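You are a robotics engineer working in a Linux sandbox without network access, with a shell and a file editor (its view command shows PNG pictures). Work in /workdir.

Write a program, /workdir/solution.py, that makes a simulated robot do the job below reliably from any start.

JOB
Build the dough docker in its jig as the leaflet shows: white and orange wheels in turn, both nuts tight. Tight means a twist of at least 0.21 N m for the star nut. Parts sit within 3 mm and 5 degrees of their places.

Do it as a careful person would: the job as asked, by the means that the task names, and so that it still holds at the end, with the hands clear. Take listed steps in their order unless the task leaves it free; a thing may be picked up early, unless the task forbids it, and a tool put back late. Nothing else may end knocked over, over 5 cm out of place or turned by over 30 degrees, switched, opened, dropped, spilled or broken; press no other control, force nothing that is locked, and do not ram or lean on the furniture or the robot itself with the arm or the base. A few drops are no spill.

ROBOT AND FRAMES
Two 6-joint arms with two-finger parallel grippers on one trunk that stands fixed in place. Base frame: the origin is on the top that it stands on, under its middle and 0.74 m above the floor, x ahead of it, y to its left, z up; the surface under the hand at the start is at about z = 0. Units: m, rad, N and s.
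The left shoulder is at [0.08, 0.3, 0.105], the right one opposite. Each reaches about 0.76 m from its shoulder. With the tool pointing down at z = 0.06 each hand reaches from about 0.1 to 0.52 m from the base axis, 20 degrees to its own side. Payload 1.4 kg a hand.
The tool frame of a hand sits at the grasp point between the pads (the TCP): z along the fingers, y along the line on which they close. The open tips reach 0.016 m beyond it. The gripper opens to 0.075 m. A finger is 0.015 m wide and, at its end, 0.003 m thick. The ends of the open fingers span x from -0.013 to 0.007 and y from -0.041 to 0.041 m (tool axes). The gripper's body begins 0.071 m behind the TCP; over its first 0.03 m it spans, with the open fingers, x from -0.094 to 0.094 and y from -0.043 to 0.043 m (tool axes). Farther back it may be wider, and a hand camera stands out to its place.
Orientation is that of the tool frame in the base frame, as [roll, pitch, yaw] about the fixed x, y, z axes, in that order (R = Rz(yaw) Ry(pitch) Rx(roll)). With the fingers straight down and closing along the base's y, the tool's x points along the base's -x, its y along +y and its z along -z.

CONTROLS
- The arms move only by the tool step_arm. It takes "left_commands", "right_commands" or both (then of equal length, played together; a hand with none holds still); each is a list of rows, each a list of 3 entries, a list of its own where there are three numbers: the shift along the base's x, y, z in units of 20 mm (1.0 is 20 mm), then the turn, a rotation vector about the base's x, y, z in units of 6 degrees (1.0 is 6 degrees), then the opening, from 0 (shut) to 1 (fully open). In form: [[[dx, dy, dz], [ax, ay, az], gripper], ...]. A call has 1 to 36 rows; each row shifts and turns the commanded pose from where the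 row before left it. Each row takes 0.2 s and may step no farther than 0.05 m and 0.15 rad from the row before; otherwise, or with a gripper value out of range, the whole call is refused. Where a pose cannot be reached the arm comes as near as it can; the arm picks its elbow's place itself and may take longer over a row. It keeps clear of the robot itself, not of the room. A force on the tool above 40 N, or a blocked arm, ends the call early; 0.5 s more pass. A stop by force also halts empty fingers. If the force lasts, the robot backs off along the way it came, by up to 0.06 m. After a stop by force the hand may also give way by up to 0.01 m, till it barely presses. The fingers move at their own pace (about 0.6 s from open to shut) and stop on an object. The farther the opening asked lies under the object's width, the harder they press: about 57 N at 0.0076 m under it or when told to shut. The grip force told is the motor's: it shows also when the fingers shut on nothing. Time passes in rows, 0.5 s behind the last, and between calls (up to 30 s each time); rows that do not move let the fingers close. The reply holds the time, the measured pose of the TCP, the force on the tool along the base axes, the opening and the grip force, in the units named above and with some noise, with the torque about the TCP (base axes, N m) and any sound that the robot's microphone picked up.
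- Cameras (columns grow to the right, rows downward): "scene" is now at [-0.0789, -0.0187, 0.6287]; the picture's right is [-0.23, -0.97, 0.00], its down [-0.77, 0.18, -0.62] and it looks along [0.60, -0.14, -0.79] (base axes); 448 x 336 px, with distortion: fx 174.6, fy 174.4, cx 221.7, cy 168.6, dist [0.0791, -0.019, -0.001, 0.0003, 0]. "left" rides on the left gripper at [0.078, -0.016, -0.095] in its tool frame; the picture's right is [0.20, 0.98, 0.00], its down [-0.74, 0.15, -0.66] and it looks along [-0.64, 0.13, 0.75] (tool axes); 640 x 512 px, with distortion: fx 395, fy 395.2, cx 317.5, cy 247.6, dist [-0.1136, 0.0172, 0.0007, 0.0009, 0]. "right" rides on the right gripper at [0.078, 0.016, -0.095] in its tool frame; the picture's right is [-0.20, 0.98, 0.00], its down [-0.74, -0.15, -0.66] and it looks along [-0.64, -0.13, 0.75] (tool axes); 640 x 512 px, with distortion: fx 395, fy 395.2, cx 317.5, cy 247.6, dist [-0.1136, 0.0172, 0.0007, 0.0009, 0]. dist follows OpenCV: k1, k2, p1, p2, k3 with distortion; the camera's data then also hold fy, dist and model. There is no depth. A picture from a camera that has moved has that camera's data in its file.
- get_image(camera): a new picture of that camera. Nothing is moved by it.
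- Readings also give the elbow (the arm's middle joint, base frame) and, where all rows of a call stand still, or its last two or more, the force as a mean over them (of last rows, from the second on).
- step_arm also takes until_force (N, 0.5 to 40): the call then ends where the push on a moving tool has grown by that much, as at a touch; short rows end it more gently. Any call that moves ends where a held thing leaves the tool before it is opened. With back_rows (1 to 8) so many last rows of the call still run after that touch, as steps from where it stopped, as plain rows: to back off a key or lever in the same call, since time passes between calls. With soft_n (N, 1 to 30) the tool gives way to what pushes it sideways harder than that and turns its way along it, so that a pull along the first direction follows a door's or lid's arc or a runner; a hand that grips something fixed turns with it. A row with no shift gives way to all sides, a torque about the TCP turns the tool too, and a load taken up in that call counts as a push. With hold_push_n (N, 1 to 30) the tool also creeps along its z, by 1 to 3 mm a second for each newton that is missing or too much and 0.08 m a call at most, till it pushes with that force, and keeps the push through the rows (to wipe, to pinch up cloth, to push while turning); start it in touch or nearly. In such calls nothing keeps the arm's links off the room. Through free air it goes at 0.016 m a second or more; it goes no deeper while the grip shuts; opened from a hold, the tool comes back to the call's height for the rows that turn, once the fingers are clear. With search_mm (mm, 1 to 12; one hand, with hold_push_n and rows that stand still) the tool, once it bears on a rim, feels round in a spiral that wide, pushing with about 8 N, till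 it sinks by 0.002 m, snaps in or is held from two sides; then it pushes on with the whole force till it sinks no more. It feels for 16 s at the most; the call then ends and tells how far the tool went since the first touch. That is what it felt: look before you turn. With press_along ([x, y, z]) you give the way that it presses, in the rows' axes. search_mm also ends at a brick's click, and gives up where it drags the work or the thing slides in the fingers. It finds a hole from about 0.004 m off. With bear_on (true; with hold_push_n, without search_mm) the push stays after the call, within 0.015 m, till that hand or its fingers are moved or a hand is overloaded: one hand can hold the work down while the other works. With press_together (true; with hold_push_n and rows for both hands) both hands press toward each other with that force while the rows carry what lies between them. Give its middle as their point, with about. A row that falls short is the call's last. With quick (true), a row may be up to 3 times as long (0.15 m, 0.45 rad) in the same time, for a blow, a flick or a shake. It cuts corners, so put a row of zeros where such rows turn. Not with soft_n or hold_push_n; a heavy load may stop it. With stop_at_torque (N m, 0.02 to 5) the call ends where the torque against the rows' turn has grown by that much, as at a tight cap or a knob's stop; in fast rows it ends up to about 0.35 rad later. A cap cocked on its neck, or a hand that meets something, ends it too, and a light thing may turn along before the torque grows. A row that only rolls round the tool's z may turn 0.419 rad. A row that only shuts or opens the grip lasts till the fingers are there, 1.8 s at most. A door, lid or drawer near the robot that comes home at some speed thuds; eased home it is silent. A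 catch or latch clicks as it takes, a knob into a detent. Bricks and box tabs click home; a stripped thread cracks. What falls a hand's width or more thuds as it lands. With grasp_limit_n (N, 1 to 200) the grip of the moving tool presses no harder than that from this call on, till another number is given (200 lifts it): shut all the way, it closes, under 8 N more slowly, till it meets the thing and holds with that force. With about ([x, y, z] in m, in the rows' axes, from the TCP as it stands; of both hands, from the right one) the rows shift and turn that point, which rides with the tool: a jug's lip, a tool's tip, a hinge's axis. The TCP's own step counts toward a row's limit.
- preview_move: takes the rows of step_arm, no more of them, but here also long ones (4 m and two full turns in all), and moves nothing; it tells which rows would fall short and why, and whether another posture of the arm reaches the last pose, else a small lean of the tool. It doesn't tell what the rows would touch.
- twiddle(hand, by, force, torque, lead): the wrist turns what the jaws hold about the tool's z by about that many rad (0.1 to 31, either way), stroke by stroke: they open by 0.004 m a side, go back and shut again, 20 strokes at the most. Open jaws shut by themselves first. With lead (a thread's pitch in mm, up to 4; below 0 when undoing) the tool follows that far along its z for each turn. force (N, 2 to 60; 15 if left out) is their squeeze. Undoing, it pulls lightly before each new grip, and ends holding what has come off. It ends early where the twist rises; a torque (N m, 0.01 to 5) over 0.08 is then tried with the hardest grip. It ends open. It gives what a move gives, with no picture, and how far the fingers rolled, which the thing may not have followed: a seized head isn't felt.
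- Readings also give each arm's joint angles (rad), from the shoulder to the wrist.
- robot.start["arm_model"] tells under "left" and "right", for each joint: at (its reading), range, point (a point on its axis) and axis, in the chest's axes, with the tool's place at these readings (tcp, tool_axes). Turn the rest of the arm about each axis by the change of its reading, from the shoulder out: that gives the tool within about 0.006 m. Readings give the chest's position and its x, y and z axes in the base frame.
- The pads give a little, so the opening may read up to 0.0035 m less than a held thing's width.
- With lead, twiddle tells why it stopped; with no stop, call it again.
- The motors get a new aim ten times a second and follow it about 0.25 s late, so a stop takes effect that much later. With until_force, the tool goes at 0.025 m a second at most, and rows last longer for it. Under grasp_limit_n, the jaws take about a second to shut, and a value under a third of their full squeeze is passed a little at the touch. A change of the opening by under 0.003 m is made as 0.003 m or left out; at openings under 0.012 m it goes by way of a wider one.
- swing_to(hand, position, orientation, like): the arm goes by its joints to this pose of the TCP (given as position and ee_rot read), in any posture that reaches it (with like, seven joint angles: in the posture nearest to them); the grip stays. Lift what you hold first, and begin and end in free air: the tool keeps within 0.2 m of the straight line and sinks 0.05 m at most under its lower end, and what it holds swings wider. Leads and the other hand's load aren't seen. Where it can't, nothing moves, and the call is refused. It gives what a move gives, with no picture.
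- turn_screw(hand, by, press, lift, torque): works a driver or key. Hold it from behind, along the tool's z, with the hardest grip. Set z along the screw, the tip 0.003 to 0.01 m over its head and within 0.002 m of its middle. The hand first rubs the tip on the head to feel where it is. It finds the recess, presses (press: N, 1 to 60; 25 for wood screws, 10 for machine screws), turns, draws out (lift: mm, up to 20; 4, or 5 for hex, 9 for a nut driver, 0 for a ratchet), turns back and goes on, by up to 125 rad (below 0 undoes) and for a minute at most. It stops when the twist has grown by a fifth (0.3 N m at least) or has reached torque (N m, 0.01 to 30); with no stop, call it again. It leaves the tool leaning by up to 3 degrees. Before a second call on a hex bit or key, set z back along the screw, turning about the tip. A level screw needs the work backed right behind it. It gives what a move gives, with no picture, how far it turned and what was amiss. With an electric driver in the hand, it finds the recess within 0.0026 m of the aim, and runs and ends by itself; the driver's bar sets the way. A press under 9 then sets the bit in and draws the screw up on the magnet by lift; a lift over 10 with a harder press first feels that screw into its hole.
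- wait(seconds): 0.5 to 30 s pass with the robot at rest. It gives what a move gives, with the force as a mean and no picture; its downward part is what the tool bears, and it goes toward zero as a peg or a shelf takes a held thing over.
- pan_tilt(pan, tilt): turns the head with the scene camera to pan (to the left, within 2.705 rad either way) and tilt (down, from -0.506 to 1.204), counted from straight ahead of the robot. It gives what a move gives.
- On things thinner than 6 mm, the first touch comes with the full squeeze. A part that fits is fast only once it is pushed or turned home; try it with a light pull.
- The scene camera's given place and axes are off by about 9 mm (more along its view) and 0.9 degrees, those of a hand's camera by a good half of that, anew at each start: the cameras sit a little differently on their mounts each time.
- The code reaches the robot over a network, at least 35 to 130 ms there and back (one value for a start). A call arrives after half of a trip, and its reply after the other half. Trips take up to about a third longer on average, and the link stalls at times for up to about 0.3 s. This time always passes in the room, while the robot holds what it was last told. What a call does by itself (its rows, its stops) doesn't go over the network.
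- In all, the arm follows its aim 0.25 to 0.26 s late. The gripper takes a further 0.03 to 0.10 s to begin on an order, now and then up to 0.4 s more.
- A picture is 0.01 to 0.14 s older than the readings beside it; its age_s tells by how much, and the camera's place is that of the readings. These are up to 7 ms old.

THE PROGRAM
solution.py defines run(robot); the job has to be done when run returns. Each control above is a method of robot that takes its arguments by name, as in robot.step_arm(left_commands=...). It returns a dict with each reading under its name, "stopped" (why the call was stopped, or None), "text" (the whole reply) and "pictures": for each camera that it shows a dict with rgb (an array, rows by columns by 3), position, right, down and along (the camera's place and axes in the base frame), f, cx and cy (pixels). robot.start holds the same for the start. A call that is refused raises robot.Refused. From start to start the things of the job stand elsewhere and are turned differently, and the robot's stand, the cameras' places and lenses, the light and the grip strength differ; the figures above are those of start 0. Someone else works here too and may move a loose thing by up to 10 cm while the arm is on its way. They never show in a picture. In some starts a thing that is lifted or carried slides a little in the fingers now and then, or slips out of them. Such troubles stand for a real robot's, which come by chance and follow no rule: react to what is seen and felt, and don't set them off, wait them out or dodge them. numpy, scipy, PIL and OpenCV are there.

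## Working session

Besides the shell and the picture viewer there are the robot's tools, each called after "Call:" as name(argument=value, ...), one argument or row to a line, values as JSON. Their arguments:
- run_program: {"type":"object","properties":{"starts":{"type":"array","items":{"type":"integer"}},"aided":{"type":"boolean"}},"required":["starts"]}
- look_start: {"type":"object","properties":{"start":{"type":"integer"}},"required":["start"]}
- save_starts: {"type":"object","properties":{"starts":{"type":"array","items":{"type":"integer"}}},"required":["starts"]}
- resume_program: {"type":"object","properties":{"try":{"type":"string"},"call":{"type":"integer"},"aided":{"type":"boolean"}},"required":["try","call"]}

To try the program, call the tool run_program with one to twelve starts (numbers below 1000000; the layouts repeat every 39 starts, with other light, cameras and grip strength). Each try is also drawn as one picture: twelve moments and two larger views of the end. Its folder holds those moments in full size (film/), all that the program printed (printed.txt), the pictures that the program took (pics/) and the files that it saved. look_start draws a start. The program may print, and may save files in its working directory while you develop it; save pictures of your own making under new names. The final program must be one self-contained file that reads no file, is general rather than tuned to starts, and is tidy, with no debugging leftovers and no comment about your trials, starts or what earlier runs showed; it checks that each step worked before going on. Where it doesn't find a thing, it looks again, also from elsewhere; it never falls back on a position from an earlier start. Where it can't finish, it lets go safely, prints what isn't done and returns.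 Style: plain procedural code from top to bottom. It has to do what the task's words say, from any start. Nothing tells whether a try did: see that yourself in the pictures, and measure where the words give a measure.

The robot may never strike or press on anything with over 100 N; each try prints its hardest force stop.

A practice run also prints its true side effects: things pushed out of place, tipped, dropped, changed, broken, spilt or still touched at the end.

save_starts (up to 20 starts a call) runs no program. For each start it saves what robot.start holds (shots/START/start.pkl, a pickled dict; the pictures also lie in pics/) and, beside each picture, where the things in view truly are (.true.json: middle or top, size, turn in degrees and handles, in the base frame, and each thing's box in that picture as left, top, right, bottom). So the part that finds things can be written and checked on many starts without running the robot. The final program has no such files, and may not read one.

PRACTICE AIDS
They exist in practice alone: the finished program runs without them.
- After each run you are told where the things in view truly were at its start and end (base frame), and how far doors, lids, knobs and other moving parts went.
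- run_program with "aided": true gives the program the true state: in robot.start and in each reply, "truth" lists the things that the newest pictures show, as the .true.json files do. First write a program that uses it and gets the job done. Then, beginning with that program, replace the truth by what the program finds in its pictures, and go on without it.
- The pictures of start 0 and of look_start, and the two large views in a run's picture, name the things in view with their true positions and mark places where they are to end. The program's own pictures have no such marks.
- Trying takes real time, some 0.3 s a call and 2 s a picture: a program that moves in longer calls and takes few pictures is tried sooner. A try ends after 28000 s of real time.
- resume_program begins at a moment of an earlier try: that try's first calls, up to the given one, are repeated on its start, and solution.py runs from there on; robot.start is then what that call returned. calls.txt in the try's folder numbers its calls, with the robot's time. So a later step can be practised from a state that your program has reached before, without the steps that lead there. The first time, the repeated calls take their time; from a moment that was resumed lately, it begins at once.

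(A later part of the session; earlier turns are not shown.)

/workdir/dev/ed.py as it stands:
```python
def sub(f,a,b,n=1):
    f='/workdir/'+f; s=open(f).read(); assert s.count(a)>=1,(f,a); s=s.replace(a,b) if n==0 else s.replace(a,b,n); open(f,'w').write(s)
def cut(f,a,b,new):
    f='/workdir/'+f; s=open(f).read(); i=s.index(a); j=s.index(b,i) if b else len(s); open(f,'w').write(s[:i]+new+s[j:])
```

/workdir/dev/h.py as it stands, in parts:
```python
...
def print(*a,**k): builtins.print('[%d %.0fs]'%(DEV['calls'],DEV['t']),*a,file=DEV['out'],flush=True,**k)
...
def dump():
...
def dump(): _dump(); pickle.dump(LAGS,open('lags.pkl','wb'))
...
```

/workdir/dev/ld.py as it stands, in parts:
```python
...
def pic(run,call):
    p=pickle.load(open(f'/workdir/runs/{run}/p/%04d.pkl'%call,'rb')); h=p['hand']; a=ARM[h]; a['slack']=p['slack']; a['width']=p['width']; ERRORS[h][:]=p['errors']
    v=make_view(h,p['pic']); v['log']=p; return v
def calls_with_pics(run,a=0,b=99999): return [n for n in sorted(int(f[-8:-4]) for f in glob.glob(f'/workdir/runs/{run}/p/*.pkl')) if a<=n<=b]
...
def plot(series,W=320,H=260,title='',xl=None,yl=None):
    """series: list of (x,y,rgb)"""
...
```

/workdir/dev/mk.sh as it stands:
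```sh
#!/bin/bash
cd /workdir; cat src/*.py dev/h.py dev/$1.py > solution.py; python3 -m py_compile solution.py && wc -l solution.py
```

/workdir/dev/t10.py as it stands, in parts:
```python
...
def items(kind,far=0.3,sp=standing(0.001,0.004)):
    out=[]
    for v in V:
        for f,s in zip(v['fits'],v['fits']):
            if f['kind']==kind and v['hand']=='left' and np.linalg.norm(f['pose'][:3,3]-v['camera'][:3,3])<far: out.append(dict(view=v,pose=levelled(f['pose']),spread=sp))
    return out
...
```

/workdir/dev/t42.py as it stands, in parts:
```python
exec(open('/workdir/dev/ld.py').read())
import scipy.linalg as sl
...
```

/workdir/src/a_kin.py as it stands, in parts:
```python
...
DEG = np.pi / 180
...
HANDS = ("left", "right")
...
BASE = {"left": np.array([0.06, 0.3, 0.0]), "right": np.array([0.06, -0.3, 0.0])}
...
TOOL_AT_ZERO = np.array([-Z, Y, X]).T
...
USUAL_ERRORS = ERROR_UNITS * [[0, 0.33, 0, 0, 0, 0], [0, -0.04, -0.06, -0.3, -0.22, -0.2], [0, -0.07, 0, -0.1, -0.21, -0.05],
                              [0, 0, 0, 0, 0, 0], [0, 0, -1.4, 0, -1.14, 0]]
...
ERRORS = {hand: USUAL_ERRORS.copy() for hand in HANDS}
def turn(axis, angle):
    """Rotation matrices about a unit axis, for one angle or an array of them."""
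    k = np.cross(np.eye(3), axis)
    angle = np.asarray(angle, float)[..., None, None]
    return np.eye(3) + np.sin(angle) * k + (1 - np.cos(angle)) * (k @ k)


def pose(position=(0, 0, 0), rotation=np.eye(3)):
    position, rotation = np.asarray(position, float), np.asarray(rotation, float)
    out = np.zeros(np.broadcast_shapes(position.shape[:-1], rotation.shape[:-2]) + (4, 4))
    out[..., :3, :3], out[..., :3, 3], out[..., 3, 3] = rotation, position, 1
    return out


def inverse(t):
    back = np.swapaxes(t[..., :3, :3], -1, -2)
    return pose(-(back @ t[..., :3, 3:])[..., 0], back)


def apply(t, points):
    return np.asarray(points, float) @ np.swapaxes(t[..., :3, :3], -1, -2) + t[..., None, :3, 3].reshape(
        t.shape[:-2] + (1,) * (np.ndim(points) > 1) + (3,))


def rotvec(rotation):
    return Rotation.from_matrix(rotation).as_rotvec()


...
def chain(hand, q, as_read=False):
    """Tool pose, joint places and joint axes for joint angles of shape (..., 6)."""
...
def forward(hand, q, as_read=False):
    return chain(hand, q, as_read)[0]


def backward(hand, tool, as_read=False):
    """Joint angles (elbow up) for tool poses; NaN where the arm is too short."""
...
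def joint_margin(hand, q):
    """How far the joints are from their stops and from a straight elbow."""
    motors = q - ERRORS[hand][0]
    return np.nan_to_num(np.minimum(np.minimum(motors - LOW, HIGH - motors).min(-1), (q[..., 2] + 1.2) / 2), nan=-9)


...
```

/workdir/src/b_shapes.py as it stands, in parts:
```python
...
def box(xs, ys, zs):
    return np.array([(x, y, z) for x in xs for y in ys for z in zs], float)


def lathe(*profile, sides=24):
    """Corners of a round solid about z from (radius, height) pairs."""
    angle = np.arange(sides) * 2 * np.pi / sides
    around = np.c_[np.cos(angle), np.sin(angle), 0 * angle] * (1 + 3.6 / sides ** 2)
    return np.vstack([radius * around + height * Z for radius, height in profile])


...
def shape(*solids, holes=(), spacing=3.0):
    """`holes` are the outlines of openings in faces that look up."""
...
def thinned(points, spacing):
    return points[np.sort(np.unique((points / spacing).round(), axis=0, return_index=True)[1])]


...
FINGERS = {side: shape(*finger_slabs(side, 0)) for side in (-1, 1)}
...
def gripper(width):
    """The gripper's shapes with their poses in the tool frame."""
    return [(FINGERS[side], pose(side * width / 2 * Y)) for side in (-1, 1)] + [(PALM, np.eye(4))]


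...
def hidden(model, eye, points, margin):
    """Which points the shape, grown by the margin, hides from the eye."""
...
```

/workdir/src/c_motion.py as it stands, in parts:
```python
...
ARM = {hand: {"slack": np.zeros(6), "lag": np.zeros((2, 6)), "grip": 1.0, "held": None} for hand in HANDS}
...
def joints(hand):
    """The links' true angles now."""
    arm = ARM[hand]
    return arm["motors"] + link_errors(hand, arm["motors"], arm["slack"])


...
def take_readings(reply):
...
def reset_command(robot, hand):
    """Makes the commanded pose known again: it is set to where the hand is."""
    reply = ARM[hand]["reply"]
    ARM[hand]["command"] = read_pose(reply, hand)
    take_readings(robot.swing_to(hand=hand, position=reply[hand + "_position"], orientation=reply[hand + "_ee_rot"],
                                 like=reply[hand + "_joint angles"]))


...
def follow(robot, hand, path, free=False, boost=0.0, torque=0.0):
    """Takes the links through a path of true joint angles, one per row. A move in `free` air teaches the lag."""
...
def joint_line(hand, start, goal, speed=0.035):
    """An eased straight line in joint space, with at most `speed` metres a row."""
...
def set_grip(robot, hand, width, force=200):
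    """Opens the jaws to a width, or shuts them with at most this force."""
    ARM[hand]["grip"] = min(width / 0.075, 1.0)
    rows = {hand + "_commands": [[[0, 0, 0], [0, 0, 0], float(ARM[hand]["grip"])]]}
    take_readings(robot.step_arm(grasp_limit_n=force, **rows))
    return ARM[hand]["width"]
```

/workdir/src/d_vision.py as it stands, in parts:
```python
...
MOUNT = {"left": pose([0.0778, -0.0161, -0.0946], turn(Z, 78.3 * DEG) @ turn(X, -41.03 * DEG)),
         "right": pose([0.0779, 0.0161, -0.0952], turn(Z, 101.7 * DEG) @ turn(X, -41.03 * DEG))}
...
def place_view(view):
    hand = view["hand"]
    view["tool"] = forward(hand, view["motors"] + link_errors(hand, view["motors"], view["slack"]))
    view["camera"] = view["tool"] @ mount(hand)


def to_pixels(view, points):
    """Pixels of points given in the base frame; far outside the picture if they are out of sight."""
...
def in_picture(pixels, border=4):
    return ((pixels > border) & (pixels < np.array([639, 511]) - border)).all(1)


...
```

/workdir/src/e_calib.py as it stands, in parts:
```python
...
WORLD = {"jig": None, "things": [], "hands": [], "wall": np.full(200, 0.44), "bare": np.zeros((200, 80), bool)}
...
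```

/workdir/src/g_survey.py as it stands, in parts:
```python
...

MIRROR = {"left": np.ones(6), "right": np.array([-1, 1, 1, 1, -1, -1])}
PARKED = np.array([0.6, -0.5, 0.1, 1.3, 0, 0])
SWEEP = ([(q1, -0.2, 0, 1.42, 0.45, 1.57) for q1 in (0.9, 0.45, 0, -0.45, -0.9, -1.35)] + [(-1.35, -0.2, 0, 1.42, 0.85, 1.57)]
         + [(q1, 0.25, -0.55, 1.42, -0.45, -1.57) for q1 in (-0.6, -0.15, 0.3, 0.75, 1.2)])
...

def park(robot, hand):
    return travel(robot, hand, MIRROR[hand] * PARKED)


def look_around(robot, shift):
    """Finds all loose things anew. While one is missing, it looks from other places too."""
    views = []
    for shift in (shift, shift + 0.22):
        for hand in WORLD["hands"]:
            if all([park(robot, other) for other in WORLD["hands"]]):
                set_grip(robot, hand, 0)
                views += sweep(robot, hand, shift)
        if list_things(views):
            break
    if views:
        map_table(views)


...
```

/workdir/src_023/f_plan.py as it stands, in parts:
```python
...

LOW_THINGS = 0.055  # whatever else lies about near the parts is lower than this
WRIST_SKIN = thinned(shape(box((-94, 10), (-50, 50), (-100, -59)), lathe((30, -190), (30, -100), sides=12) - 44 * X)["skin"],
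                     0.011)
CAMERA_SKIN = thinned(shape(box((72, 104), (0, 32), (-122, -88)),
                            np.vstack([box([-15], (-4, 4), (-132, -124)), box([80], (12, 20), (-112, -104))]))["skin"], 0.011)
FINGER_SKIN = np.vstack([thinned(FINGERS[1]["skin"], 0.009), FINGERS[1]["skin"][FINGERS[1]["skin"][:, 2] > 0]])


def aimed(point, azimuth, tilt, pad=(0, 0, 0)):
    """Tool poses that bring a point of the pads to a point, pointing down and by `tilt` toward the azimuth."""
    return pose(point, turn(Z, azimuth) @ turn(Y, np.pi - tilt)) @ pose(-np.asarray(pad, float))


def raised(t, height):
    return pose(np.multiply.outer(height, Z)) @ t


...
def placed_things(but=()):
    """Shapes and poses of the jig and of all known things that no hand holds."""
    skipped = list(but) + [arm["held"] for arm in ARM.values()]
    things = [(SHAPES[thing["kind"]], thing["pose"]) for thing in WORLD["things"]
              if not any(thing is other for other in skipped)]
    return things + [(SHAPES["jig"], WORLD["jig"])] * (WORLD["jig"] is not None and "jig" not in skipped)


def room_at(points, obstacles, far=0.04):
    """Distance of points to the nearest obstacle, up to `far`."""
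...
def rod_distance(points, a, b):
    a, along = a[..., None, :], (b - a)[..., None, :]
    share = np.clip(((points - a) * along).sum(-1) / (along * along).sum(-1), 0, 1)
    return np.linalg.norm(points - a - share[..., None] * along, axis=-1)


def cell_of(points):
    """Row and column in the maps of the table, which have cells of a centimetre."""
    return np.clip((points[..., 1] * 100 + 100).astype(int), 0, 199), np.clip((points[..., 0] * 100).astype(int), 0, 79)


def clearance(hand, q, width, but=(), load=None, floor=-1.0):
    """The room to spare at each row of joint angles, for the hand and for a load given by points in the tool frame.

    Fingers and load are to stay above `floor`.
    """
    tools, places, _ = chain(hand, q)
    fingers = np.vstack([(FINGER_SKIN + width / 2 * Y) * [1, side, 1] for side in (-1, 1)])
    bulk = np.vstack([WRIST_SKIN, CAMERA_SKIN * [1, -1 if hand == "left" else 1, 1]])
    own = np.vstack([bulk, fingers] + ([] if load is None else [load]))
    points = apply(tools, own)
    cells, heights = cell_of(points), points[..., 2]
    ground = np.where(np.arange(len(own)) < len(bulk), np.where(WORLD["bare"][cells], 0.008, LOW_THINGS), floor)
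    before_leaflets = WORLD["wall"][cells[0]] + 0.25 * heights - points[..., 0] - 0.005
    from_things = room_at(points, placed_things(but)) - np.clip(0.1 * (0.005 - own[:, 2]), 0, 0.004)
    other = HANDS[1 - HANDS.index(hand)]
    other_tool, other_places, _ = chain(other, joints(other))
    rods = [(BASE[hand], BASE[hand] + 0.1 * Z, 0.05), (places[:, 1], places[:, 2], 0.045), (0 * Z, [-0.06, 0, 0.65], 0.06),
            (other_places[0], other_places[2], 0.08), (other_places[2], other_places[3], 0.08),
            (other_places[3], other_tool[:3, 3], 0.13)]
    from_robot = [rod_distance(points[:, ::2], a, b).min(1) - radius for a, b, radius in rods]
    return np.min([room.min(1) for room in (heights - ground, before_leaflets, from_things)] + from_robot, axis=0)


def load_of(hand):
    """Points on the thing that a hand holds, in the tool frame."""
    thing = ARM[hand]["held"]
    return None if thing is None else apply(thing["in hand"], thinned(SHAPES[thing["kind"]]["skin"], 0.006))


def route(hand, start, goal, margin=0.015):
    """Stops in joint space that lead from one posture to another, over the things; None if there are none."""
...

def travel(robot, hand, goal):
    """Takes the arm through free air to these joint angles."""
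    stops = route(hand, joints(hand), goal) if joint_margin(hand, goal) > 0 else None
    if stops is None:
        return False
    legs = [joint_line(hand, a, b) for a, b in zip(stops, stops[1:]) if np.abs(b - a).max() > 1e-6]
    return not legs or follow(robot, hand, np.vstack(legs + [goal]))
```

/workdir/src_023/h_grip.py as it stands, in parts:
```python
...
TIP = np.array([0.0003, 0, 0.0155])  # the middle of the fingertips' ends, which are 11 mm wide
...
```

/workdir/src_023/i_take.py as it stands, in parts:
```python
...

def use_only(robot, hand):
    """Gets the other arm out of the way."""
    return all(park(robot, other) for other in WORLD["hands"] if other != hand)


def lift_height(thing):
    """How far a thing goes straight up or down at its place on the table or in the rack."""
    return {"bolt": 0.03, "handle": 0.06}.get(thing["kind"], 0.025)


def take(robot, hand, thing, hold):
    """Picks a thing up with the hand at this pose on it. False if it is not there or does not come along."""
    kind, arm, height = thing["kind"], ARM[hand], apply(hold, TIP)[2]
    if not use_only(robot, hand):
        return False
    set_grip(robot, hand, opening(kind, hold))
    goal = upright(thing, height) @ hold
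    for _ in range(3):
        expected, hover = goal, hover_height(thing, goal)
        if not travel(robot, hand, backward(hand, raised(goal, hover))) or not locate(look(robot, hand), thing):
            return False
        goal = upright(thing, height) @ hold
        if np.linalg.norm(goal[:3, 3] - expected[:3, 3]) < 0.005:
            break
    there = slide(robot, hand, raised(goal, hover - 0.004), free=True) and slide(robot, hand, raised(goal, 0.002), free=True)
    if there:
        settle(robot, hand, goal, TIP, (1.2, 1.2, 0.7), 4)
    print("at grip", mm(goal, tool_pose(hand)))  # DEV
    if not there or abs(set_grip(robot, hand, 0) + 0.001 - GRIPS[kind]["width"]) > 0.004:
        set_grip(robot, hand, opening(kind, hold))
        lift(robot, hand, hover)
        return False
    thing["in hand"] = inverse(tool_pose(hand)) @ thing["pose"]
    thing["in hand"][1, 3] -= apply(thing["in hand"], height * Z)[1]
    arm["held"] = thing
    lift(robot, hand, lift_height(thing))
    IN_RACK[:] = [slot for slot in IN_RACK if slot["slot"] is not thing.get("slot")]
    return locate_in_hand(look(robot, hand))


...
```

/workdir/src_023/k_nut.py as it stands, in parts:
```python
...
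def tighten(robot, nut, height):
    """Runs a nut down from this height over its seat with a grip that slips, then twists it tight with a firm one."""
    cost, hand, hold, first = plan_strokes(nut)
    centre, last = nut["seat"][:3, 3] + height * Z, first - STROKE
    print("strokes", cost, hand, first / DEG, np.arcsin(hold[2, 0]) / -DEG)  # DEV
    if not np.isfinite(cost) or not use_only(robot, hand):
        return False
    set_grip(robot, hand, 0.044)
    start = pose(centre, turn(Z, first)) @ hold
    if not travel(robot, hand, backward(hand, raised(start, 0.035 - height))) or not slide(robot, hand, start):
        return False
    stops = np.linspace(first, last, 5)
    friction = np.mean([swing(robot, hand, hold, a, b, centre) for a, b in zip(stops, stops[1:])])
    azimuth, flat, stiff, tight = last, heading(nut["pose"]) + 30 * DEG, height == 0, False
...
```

```bash
cd /workdir && ls runs/*/prev.pkl; cat > dev/t50.py <<'EOF'
exec(open('/workdir/dev/ld.py').read())
P=pickle.load(open(glob.glob('runs/*/prev.pkl')[0],'rb')); h='left'; ERRORS[h][:]=0
import collections,re
print(collections.Counter(re.sub(r'[-\d.]+','#',p[6])[:230] for p in P).most_common(8))
Q=np.array([p[5] for p in P]); bad=np.array(['short' in p[6] and 'No row' not in p[6] and 'no row' not in p[6] for p in P]); print(bad.mean())
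def parts(h,Q,width=.042):
    tools,places,_=chain(h,Q,True); fingers = np.vstack([(FINGER_SKIN + width / 2 * Y) * [1, side, 1] for side in (-1, 1)])
    out={}
    for n,own in(('wrist',WRIST_SKIN),('cam',CAMERA_SKIN*[1,-1 if h=='left' else 1,1]),('fing',fingers)):
        pts=apply(tools,own)
        out[n+' base']=rod_distance(pts,BASE[h],BASE[h]+.1*Z).min(1)-.05; out[n+' upper']=rod_distance(pts,places[:,1],places[:,2]).min(1)-.045
    return out
o=parts(h,Q); m=np.min(list(o.values()),0); w=np.array(list(o))[np.argmin(list(o.values()),0)]
for k in o: print(k,'bad max',np.sort(m[bad&(w==k)])[-6:]*1000,'good min',np.sort(m[~bad&(w==k)])[:6]*1000)
L=pickle.load(open('runs/023_start41/lags.pkl','rb'))
for l in L:
    if l[0] in(68,69,71,480,481,483): print(l[0],l[2],l[3][-1],{k:round(float(v[0])*1000) for k,v in parts(h,l[2][None]).items()},{k:round(float(v[0])*1000) for k,v in parts(h,l[3][-1:]).items()})
EOF
python3 dev/t50.py; grep -n -e '^69' -e '^481' runs/023_start41/calls.txt | cut -c1-400; sed -n 68,71p runs/023_start41/calls.txt | cut -c1-300
```

```text
runs/013_start33/prev.pkl
[('every row is in reach', 249), ("left hand would fall short: row # (row #: the arm would meet the robot's body; short by # m and # rad; no clear posture reaches the last pose from here; it does with the tool turned by [#, #, #] rad about the base axes)", 164), ("left hand would fall short: row # (row #: the arm would meet the robot's body; short by # m and # rad; no clear posture reaches the last pose from here)", 87)]
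0.502
wrist base bad max [-47.51 -45.89 -44.32 -44.27 -42.15 -39.72] good min []
wrist upper bad max [-1.7  -1.18 -0.18  0.33  0.63  0.91] good min [-12.37  -5.87  -5.71  -5.61  -4.07  -3.76]
cam base bad max [-30.88 -28.18 -26.57 -26.26 -24.38 -19.7 ] good min []
cam upper bad max [-9.51 -8.29 -7.57 -6.66 -3.89  2.03] good min [-24.64 -20.86 -20.63 -17.25 -16.07 -14.15]
fing base bad max [-47.67 -47.01 -44.34] good min [12.47]
fing upper bad max [-22.35 -21.25 -17.61 -14.08  -9.32  -1.29] good min [ 4.17 10.11 10.15 16.91 24.93]
68 [ 1.29 -0.38  0.87  1.18 -0.1  -0.69] [ 1.33 -0.36  0.89  1.15 -0.08 -0.65] {'wrist base': 28, 'wrist upper': 12, 'cam base': 66, 'cam upper': 55, 'fing base': 34, 'fing upper': 18} {'wrist base': 26, 'wrist upper': 11, 'cam base': 57, 'cam upper': 47, 'fing base': 32, 'fing upper': 17}
480 [ 1.32 -0.38  0.86  1.19 -0.1  -0.67] [ 1.33 -0.39  0.88  1.16 -0.12 -0.65] {'wrist base': 28, 'wrist upper': 13, 'cam base': 66, 'cam upper': 54, 'fing base': 34, 'fing upper': 19} {'wrist base': 29, 'wrist upper': 13, 'cam base': 63, 'cam upper': 52, 'fing base': 34, 'fing upper': 19}
69:69 221.7 s step_arm
481:481 1104.0 s step_arm
68 220.3 s step_arm
69 221.7 s step_arm
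70 222.5 s swing_to
71 223.3 s step_arm
```

```bash
cd /workdir && cat > dev/x_prev2.py <<'EOF'
def main(robot):
    take_readings(robot.start); rng=np.random.default_rng(0); out=[]
    for h in HANDS:
        ERRORS[h][:]=0; reset_command(robot,h); follow(robot, h, joint_line(h, joints(h), joints(h) - [0, 0.5, 0, 0, 0, 0])); set_grip(robot,h,0.042); follow(robot, h, joint_line(h, joints(h), MIRROR[h] * PARKED))
    def ask(h,T):
        C=ARM[h]['command']; rows=[[((T[:3,3]-C[:3,3])/.02).tolist(),(rotvec(T[:3,:3]@C[:3,:3].T)/(6*DEG)).tolist(),0.56]]
        return robot.preview_move(**{h+'_commands':rows})['text']
    h='left'
    for q1 in (1.2,0.3,-0.6,-1.3):
        follow(robot,h,joint_line(h,joints(h),backward(h,aimed(BASE[h]+turn(Z,q1)@[0.2,0,0.12],q1,0)))); reset_command(robot,h); n=0
        if q1==1.2:
            T=forward(h,np.array([1.29,-0.38,0.87,1.18,-0.1,-0.69]),True)
            for dz in (0,-.01,-.02,-.03,-.04): print(T[:3,3],dz,ask(h,raised(T,dz))[:300])
        while n<130:
            r,a,az,tilt,z=rng.uniform([.075,-.4,-150,-30,-0.004],[.16,.4,150,35,.05]); T=aimed(BASE[h]+turn(Z,q1+a)@[r,0,z],q1+a+az*DEG,tilt*DEG,TIP); q=backward(h,T)
            if joint_margin(h,q)<0.03: continue
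            c=clearance(h,q[None],0.042)[0]
            ARM['x']=None; del ARM['x']
            tools,places,_=chain(h,q[None]); pts=apply(tools,np.vstack([WRIST_SKIN,CAMERA_SKIN*[1,-1,1]])); c=min(rod_distance(pts,places[:,1],places[:,2]).min()-.045,rod_distance(pts,BASE[h],BASE[h]+.1*Z).min()-.05)
            if not -0.008<c<0.03: continue
            n+=1; out.append((r,az,tilt,z,q1+a,q,ask(h,T)))
    pickle.dump(out,open('prev.pkl','wb'))
EOF
dev/mk.sh x_prev2
```

```text
1814 solution.py
```

Call:
run_program(
  starts=[2],
  aided=true,
)

```text
start 2: the program ran to its end; ended at 55 s after 541 calls; force stops 0; side effects: none; picture: runs/025_start2/film.png
truly, at the start (base frame, m): long bolt middle [0.211, 0.154, 0.083], turned -77.0 degrees; side arm middle [0.26, 0.325, 0.004], turned -101.0 degrees; long bolt middle [0.255, 0.164, 0.083], turned -77.0 degrees; side arm middle [0.47, 0.099, 0.004], turned 5.0 degrees; pin wheel middle [0.125, 0.384, 0.011], turned 74.0 degrees; pin wheel middle [0.199, 0.726, 0.011], turned -120.0 degrees; pin wheel middle [0.51, 0.658, 0.011], turned -133.0 degrees; pin wheel middle [0.22, 0.436, 0.011], turned -96.0 degrees; pin wheel middle [0.404, 0.564, 0.011], turned 69.0 degrees; docker handle middle [0.364, 0.189, 0.078], turned -77.0 degrees; star nut middle [0.27, 0.526, 0.008], turned 22.0 degrees; star nut middle [0.311, 0.635, 0.008], turned 23.0 degrees; thumb nut middle [0.38, -0.12, 0.007], turned -90.0 degrees; ring burr middle [0.318, -0.46, 0.012], turned -90.0 degrees; grain mill leaflet middle [0.634, -0.25, 0.133], turned -90.0 degrees; spindle middle [0.415, -0.522, 0.081], turned -90.0 degrees
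truly, at the end (base frame, m): long bolt middle [0.149, 0.129, 0.019], turned -61.0 degrees; side arm middle [0.47, 0.099, 0.004], turned 5.0 degrees; pin wheel middle [0.199, 0.726, 0.011], turned -120.0 degrees; pin wheel middle [0.51, 0.658, 0.011], turned -133.0 degrees; pin wheel middle [0.22, 0.436, 0.011], turned -96.0 degrees; pin wheel middle [0.404, 0.564, 0.011], turned 69.0 degrees; docker handle middle [0.364, 0.189, 0.078], turned -77.0 degrees; star nut middle [0.27, 0.526, 0.008], turned 22.0 degrees; star nut middle [0.311, 0.635, 0.008], turned 23.0 degrees; bolt rack middle [0.27, 0.167, 0.035], turned -77.0 degrees; burr housing middle [0.27, 0.0, 0.019], turned -90.0 degrees; ring burr middle [0.318, -0.46, 0.012], turned -90.0 degrees; spindle middle [0.415, -0.522, 0.081], turned -90.0 degrees; hopper middle [0.39, -0.015, 0.023], turned -90.0 degrees; spindle holder middle [0.415, -0.522, 0.015], turned -90.0 degrees; sieve frame middle [0.33, -0.685, 0.02], turned -90.0 degrees
calls 541 sim 49 real 61 cpu 4 MB 91
```

```bash
cd /workdir && head -5 runs/025_start2/log.txt | cut -c1-300; cat > dev/t51.py <<'EOF'
exec(open('/workdir/dev/ld.py').read())
P=pickle.load(open('runs/025_start2/prev.pkl','rb')); h='left'; ERRORS[h][:]=0
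import collections,re
print(collections.Counter(re.sub(r'[-\d.]+','#',p[6])[:100] for p in P).most_common(8))
Q=np.array([p[5] for p in P]); bad=np.array(['short' in p[6] for p in P]); print(bad.mean())
def parts(h,Q,width=.042):
    tools,places,_=chain(h,Q,True); fingers = np.vstack([(FINGER_SKIN + width / 2 * Y) * [1, side, 1] for side in (-1, 1)])
    out={}
    for n,own in(('wrist',WRIST_SKIN),('cam',CAMERA_SKIN*[1,-1 if h=='left' else 1,1]),('fing',fingers)):
        pts=apply(tools,own)
        out[n+' base']=rod_distance(pts,BASE[h],BASE[h]+.1*Z).min(1)-.05; out[n+' upper']=rod_distance(pts,places[:,1],places[:,2]).min(1)-.045
    return out
o=parts(h,Q); m=np.min(list(o.values()),0); w=np.array(list(o))[np.argmin(list(o.values()),0)]
for i in np.argsort(-m*bad)[:25]: print(np.array(P[i][:5]),{k:round(float(v[i])*1000) for k,v in o.items()},Q[i])
EOF
python3 dev/t51.py
```

```text
[11 19s] [0.13 0.39 0.06] 0 every row is in reach
[12 19s] [0.13 0.39 0.06] -0.01 every row is in reach
[13 19s] [0.13 0.39 0.06] -0.02 every row is in reach
[14 19s] [0.13 0.39 0.06] -0.03 left hand would fall short: row 1 (row 1: the arm would meet the robot's body; short by 0.008 m and 0.052 rad; no clear posture reaches the last pose from here; it does with the tool turned by [-0.244, 0.087, -0.035] rad about the base axes)
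[15 19s] [0.13 0.39 0.06] -0.04 left hand would fall short: row 1 (row 1: the arm would meet the robot's body; short by 0.016 m and 0.087 rad; no clear posture reaches the last pose from here; it does with the tool turned by [-0.244, 0.087, -0.035] rad about the base axes)
[('every row is in reach', 330), ("left hand would fall short: row # (row #: the arm would meet the robot's body; short by # m and # ra", 190)]
0.36538461538461536
[  0.14  83.93 -18.33   0.01  -1.53] {'wrist base': 42, 'wrist upper': 29, 'cam base': 93, 'cam upper': 84, 'fing base': 47, 'fing upper': 35} [-0.94 -0.19  0.92  1.05 -0.24 -0.85]
[  0.12  38.85 -18.59   0.04  -1.49] {'wrist base': 65, 'wrist upper': 50, 'cam base': 60, 'cam upper': 29, 'fing base': 56, 'fing upper': 50} [-1.19 -0.07  0.71  1.23 -0.12 -0.36]
[  0.14 -82.4  -18.01   0.02  -1.48] {'wrist base': 40, 'wrist upper': 27, 'cam base': 60, 'cam upper': 50, 'fing base': 45, 'fing upper': 33} [-2.06 -0.2   0.91  1.07  0.24  0.83]
[  0.12  70.97 -24.93   0.    -1.59] {'wrist base': 35, 'wrist upper': 26, 'cam base': 64, 'cam upper': 53, 'fing base': 40, 'fing upper': 32} [-0.97 -0.03  0.9   1.06 -0.25 -0.57]
[  0.14 107.22 -27.82   0.04   0.8 ] {'wrist base': 38, 'wrist upper': 26, 'cam base': 98, 'cam upper': 82, 'fing base': 43, 'fing upper': 33} [ 1.64 -0.25  0.96  1.13 -0.41 -0.98]
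[  0.13  68.56 -11.55   0.04  -1.54] {'wrist base': 39, 'wrist upper': 24, 'cam base': 83, 'cam upper': 70, 'fing base': 45, 'fing upper': 30} [-1.1  -0.29  0.82  1.19 -0.14 -0.75]
[  0.1   60.27 -22.98  -0.     0.82] {'wrist base': 31, 'wrist upper': 24, 'cam base': 44, 'cam upper': 35, 'fing base': 30, 'fing upper': 30} [ 1.38 -0.04  0.92  1.05 -0.19 -0.47]
[  0.14 -92.99   4.27   0.02  -1.59] {'wrist base': 38, 'wrist upper': 23, 'cam base': 88, 'cam upper': 80, 'fing base': 44, 'fing upper': 31} [-1.81 -0.5   0.98  1.08 -0.07  1.4 ]
[ 0.14 95.91  6.7   0.    1.23] {'wrist base': 37, 'wrist upper': 22, 'cam base': 91, 'cam upper': 76, 'fing base': 45, 'fing upper': 36} [ 1.39 -0.49  1.03  1.02  0.12 -1.51]
[  0.12 -67.8  -28.49  -0.    -1.38] {'wrist base': 46, 'wrist upper': 40, 'cam base': 38, 'cam upper': 21, 'fing base': 48, 'fing upper': 46} [-1.98  0.09  0.86  1.04  0.26  0.52]
[  0.1   40.11 -11.28   0.05  -1.51] {'wrist base': 38, 'wrist upper': 23, 'cam base': 44, 'cam upper': 21, 'fing base': 36, 'fing upper': 25} [-1.21 -0.3   0.82  1.23 -0.08 -0.39]
[  0.13 -94.45  -5.38   0.01  -0.98] {'wrist base': 34, 'wrist upper': 20, 'cam base': 77, 'cam upper': 71, 'fing base': 38, 'fing upper': 28} [-1.42 -0.44  1.01  1.03  0.09  1.21]
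[  0.12 -71.05 -20.89   0.05   1.44] {'wrist base': 35, 'wrist upper': 20, 'cam base': 56, 'cam upper': 29, 'fing base': 39, 'fing upper': 24} [ 0.85 -0.2   0.81  1.26  0.22  0.62]
[  0.12 -80.56 -21.84   0.01  -1.52] {'wrist base': 30, 'wrist upper': 20, 'cam base': 44, 'cam upper': 34, 'fing base': 36, 'fing upper': 27} [-2.17 -0.14  0.94  1.05  0.26  0.71]
[   0.14 -101.21   -2.13    0.     -0.96] {'wrist base': 34, 'wrist upper': 19, 'cam base': 87, 'cam upper': 72, 'fing base': 42, 'fing upper': 33} [-1.34 -0.48  1.05  1.01  0.04  1.39]
[  0.13 -88.23  30.23   0.01   1.37] {'wrist base': 32, 'wrist upper': 19, 'cam base': 96, 'cam upper': 81, 'fing base': 43, 'fing upper': 30} [ 1.75 -0.4   0.97  1.2  -0.49  1.98]
[  0.13 -99.55 -26.38   0.01  -0.95] {'wrist base': 29, 'wrist upper': 19, 'cam base': 60, 'cam upper': 49, 'fing base': 34, 'fing upper': 28} [-1.76 -0.16  1.01  1.02  0.36  0.87]
[  0.13 100.41  -8.95   0.03   1.15] {'wrist base': 33, 'wrist upper': 19, 'cam base': 94, 'cam upper': 80, 'fing base': 38, 'fing upper': 26} [ 1.68 -0.47  0.97  1.13 -0.15 -1.22]
[  0.14 112.95 -26.19   0.01   0.99] {'wrist base': 31, 'wrist upper': 18, 'cam base': 82, 'cam upper': 68, 'fing base': 39, 'fing upper': 33} [ 1.85 -0.29  1.06  1.01 -0.41 -1.07]
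[  0.14 105.27  -2.03   0.01   1.33] {'wrist base': 33, 'wrist upper': 18, 'cam base': 90, 'cam upper': 75, 'fing base': 43, 'fing upper': 30} [ 1.7  -0.51  1.02  1.07 -0.04 -1.46]
[  0.15 116.55  11.05   0.02   1.42] {'wrist base': 31, 'wrist upper': 18, 'cam base': 108, 'cam upper': 93, 'fing base': 50, 'fing upper': 35} [ 1.48 -0.45  0.96  1.14  0.18 -1.99]
[ 0.14 61.23 10.19  0.03 -1.59] {'wrist base': 33, 'wrist upper': 18, 'cam base': 75, 'cam upper': 65, 'fing base': 39, 'fing upper': 23} [-1.52 -0.53  0.92  1.08  0.15 -0.99]
[  0.12 -69.55 -16.     0.04   1.39] {'wrist base': 33, 'wrist upper': 18, 'cam base': 50, 'cam upper': 30, 'fing base': 38, 'fing upper': 23} [ 0.87 -0.26  0.84  1.21  0.18  0.67]
[  0.16 122.71 -10.75   0.02   1.32] {'wrist base': 32, 'wrist upper': 17, 'cam base': 96, 'cam upper': 81, 'fing base': 49, 'fing upper': 38} [ 1.83 -0.52  1.04  1.03 -0.19 -1.63]
[  0.12  78.15 -22.86   0.03   1.34] {'wrist base': 31, 'wrist upper': 17, 'cam base': 79, 'cam upper': 65, 'fing base': 37, 'fing upper': 23} [ 1.99 -0.16  0.87  1.17 -0.26 -0.67]
```

```bash
cd /workdir && cat >> dev/t51.py <<'EOF'
P0=pickle.load(open('runs/013_start33/prev.pkl','rb')); Q=np.vstack([Q,[p[5] for p in P0]]); bad=np.r_[bad,['short' in p[6] for p in P0]]
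tools,places,_=chain(h,Q,True); fingers = np.vstack([(FINGER_SKIN + .021 * Y) * [1, side, 1] for side in (-1, 1)])
own=np.vstack([WRIST_SKIN,CAMERA_SKIN*[1,-1,1],fingers]); pts=apply(tools,own); up=rod_distance(pts,places[:,1],places[:,2]).min(1); rel=pts-BASE[h]
ok=up>0.047; print('upper ok',ok.sum(),'bad among',(bad&ok).sum())
res=[]
for x0 in (-.04,):
 for x1 in np.arange(.02,.07,.004):
  for y in np.arange(.04,.13,.005):
   for z in np.arange(0.01,.08,.005):
    d=np.linalg.norm(np.maximum(np.abs(rel[ok][:,::2]-[(x0+x1)/2,0,z/2-.05])-[(x1-x0)/2,y,z/2+.05],0),axis=2).min(1)
    for t in (1e-9,.01,.02): res.append((((d<t)!=bad[ok]).sum(),(bad[ok]&(d>=t)).sum(),x1,y,z,t))
res.sort(); print(np.array(res[:12])*[1,1,1000,1000,1000,1000])
im=plot([(rel[ok&~bad][:,:,1][rel[ok&~bad][:,:,2]<.03].ravel(),rel[ok&~bad][:,:,0][rel[ok&~bad][:,:,2]<.03].ravel(),(0,160,0))]+[((tools[ok&bad][:,1,3]-.3),tools[ok&bad][:,0,3]-.06,(255,0,0))],700,420,xl=(-.2,.2),yl=(-.05,.18)); wr('dev/m.png',im)
EOF
python3 dev/t51.py | tail -14
```

```text
[  0.12  78.15 -22.86   0.03   1.34] {'wrist base': 31, 'wrist upper': 17, 'cam base': 79, 'cam upper': 65, 'fing base': 37, 'fing upper': 23} [ 1.99 -0.16  0.87  1.17 -0.26 -0.67]
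upper ok 555 bad among 100
[[ 15.  10.  20. 100.  60.  10.]
 [ 17.   9.  20. 100.  65.  10.]
 [ 17.   9.  20. 105.  55.  10.]
 [ 17.  12.  20. 105.  50.  10.]
 [ 17.  14.  20. 100.  55.  10.]
 [ 17.  14.  24.  95.  60.  10.]
 [ 18.   8.  20.  90.  50.  20.]
 [ 18.  10.  20.  90.  45.  20.]
 [ 18.  11.  24. 100.  55.  10.]
 [ 18.  13.  20.  95.  70.  10.]
 [ 18.  13.  24.  95.  65.  10.]
 [ 18.  14.  24. 100.  50.  10.]]
```

View /workdir/dev/m.png

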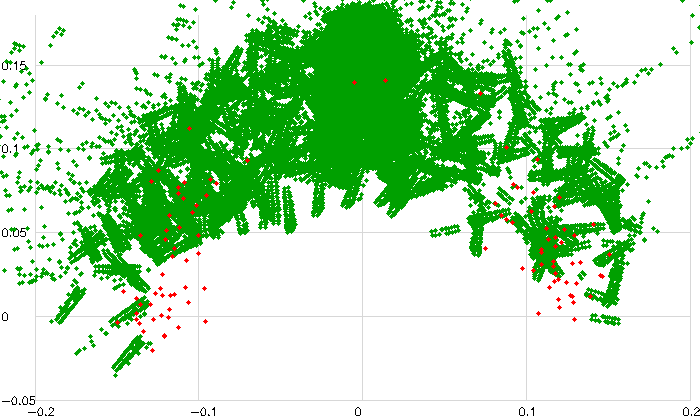

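```bash
cd /workdir && cat >> dev/t51.py <<'EOF'
res=[]
for x in (-.03,-.02,-.01,0,.01):
 for y in np.arange(.04,.12,.01):
  for z in np.arange(-.01,.05,.01):
    d=rod_distance(rel[ok][:,::2],np.array([x,-y,z]),np.array([x,y,z])).min(1)
    for t in np.arange(.03,.09,.002): res.append((((d<t)&~bad[ok]).sum()+3*(bad[ok]&(d>=t)).sum(),(bad[ok]&(d>=t)).sum(),x,y,z,t))
res.sort(); print(np.array(res[:8])*[1,1,1000,1000,1000,1000])
x,y,z,t=res[0][2:]; d=rod_distance(rel[:,::2],np.array([x,-y,z]),np.array([x,y,z])).min(1)-t
for i in np.flatnonzero(bad&ok&(d>0)): print(tools[i,:3,3]-BASE[h],Q[i],round(d[i]*1000),round(up[i]*1000))
EOF
python3 dev/t51.py | tail -n +41
```

```text
[[ 19.   2. -10.  60.  40.  58.]
 [ 21.   3. -10.  70.  40.  52.]
 [ 21.   5. -10.  70.  40.  50.]
 [ 21.   6.   0.  80.  40.  38.]
 [ 23.   3. -20.  60.  30.  66.]
 [ 24.   3. -20.  70.  30.  62.]
 [ 24.   3. -10.  70.  40.  54.]
 [ 24.   4. -20.  70.  30.  60.]]
[0.08 0.09 0.04] [ 0.81 -0.77  1.06  0.99  0.18 -0.53] 4 49
[ 0.14 -0.01  0.06] [-0.34 -0.54  0.89  1.06  0.13  0.46] 45 47
```

```bash
cd /workdir && python3 - <<'EOF'
exec(open('dev/ed.py').read())
cut('src/f_plan.py','LOW_THINGS =','def aimed','''LOW_THINGS = 0.055  # whatever else lies about near the parts is lower than this
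MIRROR = {"left": np.ones(6), "right": np.array([-1, 1, 1, 1, -1, -1])}
PARKED = {hand: MIRROR[hand] * [0.6, -0.5, 0.1, 1.3, 0, 0] for hand in HANDS}
OTHER = {"left": "right", "right": "left"}
# Points on the robot: on the wrist's motors in the frame of the fourth link, all others in the tool frame.
MOTOR_SKIN = thinned(shape(lathe((31, 38), (31, 94), sides=12),
                           lathe((33, -38), (33, 38), sides=12)[:, [0, 2, 1]] - 74 * X)["skin"], 0.014)
WRIST_SKIN = thinned(shape(box((-94, 10), (-50, 50), (-100, -59)), lathe((30, -190), (30, -100), sides=12) - 44 * X)["skin"],
                     0.011)
CAMERA_SKIN = thinned(shape(box((72, 104), (0, 32), (-122, -88)),
                            np.vstack([box([-15], (-4, 4), (-132, -124)), box([80], (12, 20), (-112, -104))]))["skin"], 0.011)
FINGER_SKIN = np.vstack([thinned(FINGERS[1]["skin"], 0.009), FINGERS[1]["skin"][FINGERS[1]["skin"][:, 2] > 0]])


''')
cut('src/f_plan.py','def clearance','def load_of','''def room_from_robot(hand, q, own):
    """How far points of the tool frame stay from the robot itself, as it reckons it, while the other arm is parked."""
    tools, places, _ = chain(hand, q - ERRORS[hand][0], as_read=True)
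    other_tool, other, _ = chain(OTHER[hand], PARKED[OTHER[hand]], as_read=True)
    rods = [(base + [-0.01, -0.06, 0.04], base + [-0.01, 0.06, 0.04], 0.058) for base in BASE.values()]
    rods += [(places[:, 1], places[:, 2], 0.046), (0 * Z, [-0.06, 0, 0.65], 0.06), (other[0], other[2], 0.07),
             (other[2], other[3], 0.08), (other[3], other_tool[:3, 3], 0.13)]
    points = apply(tools, own)
    return np.min([rod_distance(points, a, b).min(1) - radius for a, b, radius in rods], axis=0)


def clearance(hand, q, width, but=(), load=None, floor=None):
    """The room to spare at each row of joint angles, for the hand and for a load given by points in the tool frame.

    Fingers and load stay above `floor`. Without one they may go low, but rather not where the table is not bare.
    """
    tools, places, _ = chain(hand, q)
    wrists = pose(places[:, 4], tools[:, :3, :3] @ TOOL_AT_ZERO.T @ turn(X, -q[:, 5]) @ turn(Z, -q[:, 4]))
    bulk = np.vstack([WRIST_SKIN, CAMERA_SKIN * [1, -1 if hand == "left" else 1, 1]])
    slim = np.vstack([(FINGER_SKIN + width / 2 * Y) * [1, side, 1] for side in (-1, 1)] + [load] * (load is not None))
    points = np.concatenate([apply(tools, slim), apply(tools, bulk), apply(wrists, MOTOR_SKIN)], axis=1)
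    cells, heights, n = cell_of(points), points[..., 2], len(slim)
    from_table = heights - np.where(WORLD["bare"][cells], 0.008, LOW_THINGS)
    from_table[:, :n] = (heights[:, :n] - floor if floor is not None
                         else np.where(WORLD["bare"][cells][:, :n], 1, np.maximum(from_table[:, :n], 0.002)))
    before_leaflets = WORLD["wall"][cells[0]] + 0.25 * heights - points[..., 0] - 0.005
    doubt = np.r_[np.clip(0.1 * (0.005 - slim[:, 2]), 0, 0.004), [0.004] * len(bulk), [0.007] * len(MOTOR_SKIN)]
    from_things = room_at(points, placed_things(but)) - doubt
    return np.minimum(np.min([from_table, before_leaflets, from_things], axis=(0, 2)),
                      room_from_robot(hand, q, np.vstack([slim, bulk])[::2]))


''')
cut('src/f_plan.py','def travel','','''def follow_route(robot, hand, goal):
    stops = route(hand, joints(hand), goal) if joint_margin(hand, goal) > 0 else None
    if stops is None:
        return False
    legs = [joint_line(hand, a, b) for a, b in zip(stops, stops[1:]) if np.abs(b - a).max() > 1e-6]
    return not legs or follow(robot, hand, np.vstack(legs + [goal]))


def park(robot, hand):
    return np.abs(joints(hand) - PARKED[hand]).max() < 0.1 or follow_route(robot, hand, PARKED[hand])


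def travel(robot, hand, goal):
    """Takes the arm through free air to these joint angles, once the other one is out of the way."""
    return park(robot, OTHER[hand]) and follow_route(robot, hand, goal)
''')
cut('src/g_survey.py','MIRROR =','SWEEP =','')
cut('src/g_survey.py','def park(','def look_around','')
sub('src/g_survey.py','MIRROR[hand] * PARKED','PARKED[hand]')
cut('src/i_take.py','def use_only','def lift_height','')
sub('src/i_take.py','''    if not use_only(robot, hand):
        return False
''','')
sub('src/k_nut.py',' or not use_only(robot, hand)','')
EOF
cat > dev/t52.py <<'EOF'
exec(open('/workdir/dev/ld.py').read())
v0=pic('023_start41',calls_with_pics('023_start41')[0]); h='left'; ERRORS[h][:]=USUAL_ERRORS
x,y=np.meshgrid(np.arange(.04,.6,.01),np.arange(-.3,.85,.01)); C=np.c_[x.ravel(),y.ravel(),0*x.ravel()+.01]
def cover(q):
    v=dict(v0,hand=h,motors=np.array(q,float),slack=np.zeros(6),width=0.); place_view(v); ok=np.ones(len(C),bool); eye=v['camera'][:3,3]
    _,pl,_=chain(h,np.array(q,float))
    for d in ([.032,0,0],[-.032,0,0],[0,.032,0],[0,-.032,0],[0,0,0]):
        P=C+d; ok&=in_picture(to_pixels(v,P))
        for m,p in gripper(0.):
            b=inverse(v['tool']@p); ok[ok]=~hidden(m,apply(b,eye),apply(b,P[ok]),.001)
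        line=eye+(P[ok][:,None]-eye)*np.linspace(0,1,25)[:,None]; ok[ok]=(rod_distance(line,pl[1],pl[2]).min(1)>.035)&(rod_distance(line,pl[0],pl[1]).min(1)>.045)
    r=C-eye; dist=np.linalg.norm(r,axis=1); return ok&(dist<.5)&(-r[:,2]/dist>.55)
if __name__=='__main__':
    n=sum(cover(q).astype(int) for q in SWEEP).reshape(x.shape)
    for row,yy in zip(n[::-3],y[::-3,0]): print('%.2f'%yy,''.join('.123456789'[min(k,9)] for k in row))
    print([round(float(forward(h,np.array(q))[2,3]),2) for q in SWEEP],[round(float((forward(h,np.array(q))@MOUNT[h])[2,3]),2) for q in SWEEP])
EOF
python3 dev/t52.py
```

```text
0.84 ...........111111111221111111111111111111...............
0.81 .........1111111111111222211111111111111111111..........
0.78 ........1111111111111111112221111112111111111111........
0.75 .......1111111111111111111111221222222211111111.........
0.72 ......1111111111111111111111122332222222212211..........
0.69 .....111111111111111......1122222222222222222111111.....
0.66 ...11111111111111...112222222222222222222222211111111111
0.63 ..111111111111222212222222222222222222222221121111111111
0.60 .1111112222222223333222222222222222222222211111111111111
0.57 11111122222233333333332222222222211111122111111212222211
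0.54 11111122233333333344444333333322222222221111233322222221
0.51 11111122333333334444444433333443333333332222222222222221
0.48 ..122222233334444555555555444444333333322222222222222222
0.45 .....111122333333444444444544442233333222222222222222222
0.42 .........11122333444445544444443333322222222222222222212
0.39 ............11233444445555554443333333332111122222211111
0.36 ...............12233344444555554444443333332221121111121
0.33 ................1234544444444444544443333333332222223322
0.30 .................134334455544444444244443333222222222222
0.27 ................1222444445555545544443333322222222222222
0.24 ...............12344554445566665554444443232222222222222
0.21 .............2222334455555555655555555333323122222222222
0.18 .........11133445555556655555555555444444432211222221112
0.15 11111222222222345555556666555544344444444444411111111111
0.12 11111111222222344445555666644444333444333333322322221111
0.09 11111111122222344444445555555444433333333333322232222222
0.06 11111111112223344444444455554443322333333333222222222221
0.03 11111111111122222222222344444444332222333332222222222111
0.00 .......1111222222222222233333333331113333222222222221111
-0.03 ..........111111111122222222222222111111111112221111...1
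-0.06 .........1111111111111122222222222233111122111111111....
-0.09 ...........1111111111122222222222223322111111111111.....
-0.12 ................1112222222222222222222222111111111......
-0.15 .................11111222222222222222221111111111.......
-0.18 ...............11111111111122222221111111111111.........
-0.21 ................................1111111111111...........
-0.24 .....................................11111..............
-0.27 ........................................................
-0.30 ........................................................
[0.28, 0.28, 0.28, 0.28, 0.28, 0.28, 0.33, 0.31, 0.31, 0.31, 0.31, 0.31] [0.38, 0.39, 0.39, 0.39, 0.39, 0.39, 0.44, 0.42, 0.43, 0.43, 0.43, 0.42]
```

```bash
cd /workdir && cat > dev/t53.py <<'EOF'
__name__='x'; exec(open('/workdir/dev/t52.py').read())
r,a=np.meshgrid(np.arange(.085,.2,.015),np.arange(-180,180,8)*DEG); C=BASE[h]+np.c_[(r*np.cos(a)).ravel(),(r*np.sin(a)).ravel(),0*r.ravel()+.01]
rng=np.random.default_rng(0); Q=rng.uniform([0,-.9,-.6,.6,-1.2,-2],[0,.5,.8,1.45,1.2,2],(40000,6)).round(2); T=forward(h,Q); cam=T@MOUNT[h]
WORLD['bare'][:]=True; WORLD['wall'][:]=.7
own=np.vstack([WRIST_SKIN,CAMERA_SKIN*[1,-1,1],FINGER_SKIN])[::3]
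d=(BASE[h]+[.13,0,0]-cam[:,:3,3]); d/=np.linalg.norm(d,axis=1)[:,None]
k=(T[:,2,3]>.23)&(cam[:,2,3]<.42)&((d*cam[:,:3,2]).sum(1)>.8); Q=Q[k]; Q=Q[(room_from_robot(h,Q,own)>.03)&(apply(forward(h,Q),own)[...,2].min(1)>.22)]; print(len(Q))
res=[]
for q in Q[:1500]:
    c=cover(q).reshape(r.shape); res.append((c[:,:2].sum()*2+c.sum(),c.all(1).sum()*8,a[c.all(1),0].mean()/DEG if c.all(1).any() else 0,*q,forward(h,q)[2,3]))
res.sort(reverse=True); print(np.array(res[:15]))
EOF
python3 dev/t53.py
```

```text
179
[[177.    80.    -0.     0.    -0.52   0.16   1.41  -0.02  -1.83   0.28]
 [162.    72.   -12.     0.    -0.21  -0.06   1.42  -0.14  -1.87   0.28]
 [159.    80.    -0.     0.    -0.57   0.33   1.4    0.14   1.96   0.24]
 [159.    72.     4.     0.    -0.53   0.27   1.4   -0.2   -1.35   0.24]
 [155.    72.    36.     0.    -0.74   0.24   1.44   0.27  -1.98   0.28]
 [155.    72.    28.     0.    -0.51   0.15   1.4    0.02  -1.64   0.27]
 [154.    64.    -8.     0.    -0.59   0.32   1.4   -0.3   -1.31   0.25]
 [150.    80.    40.     0.    -0.41   0.09   1.39   0.17  -1.91   0.28]
 [146.    64.    16.     0.    -0.8    0.4    1.37   0.13  -1.7    0.24]
 [145.    56.    20.     0.    -0.43   0.28   1.25   0.13  -1.96   0.23]
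 [140.    64.    -8.     0.    -0.7    0.38   1.42   0.05   1.8    0.24]
 [139.    72.   -28.     0.    -0.69   0.21   1.43  -0.41  -1.56   0.31]
 [139.    64.   -72.     0.    -0.65   0.38   1.4   -0.5   -1.88   0.27]
 [138.    72.    28.     0.    -0.57   0.15   1.32  -0.04  -1.77   0.3 ]
 [138.    64.    24.     0.    -0.81   0.47   1.38   0.24   1.97   0.24]]
```

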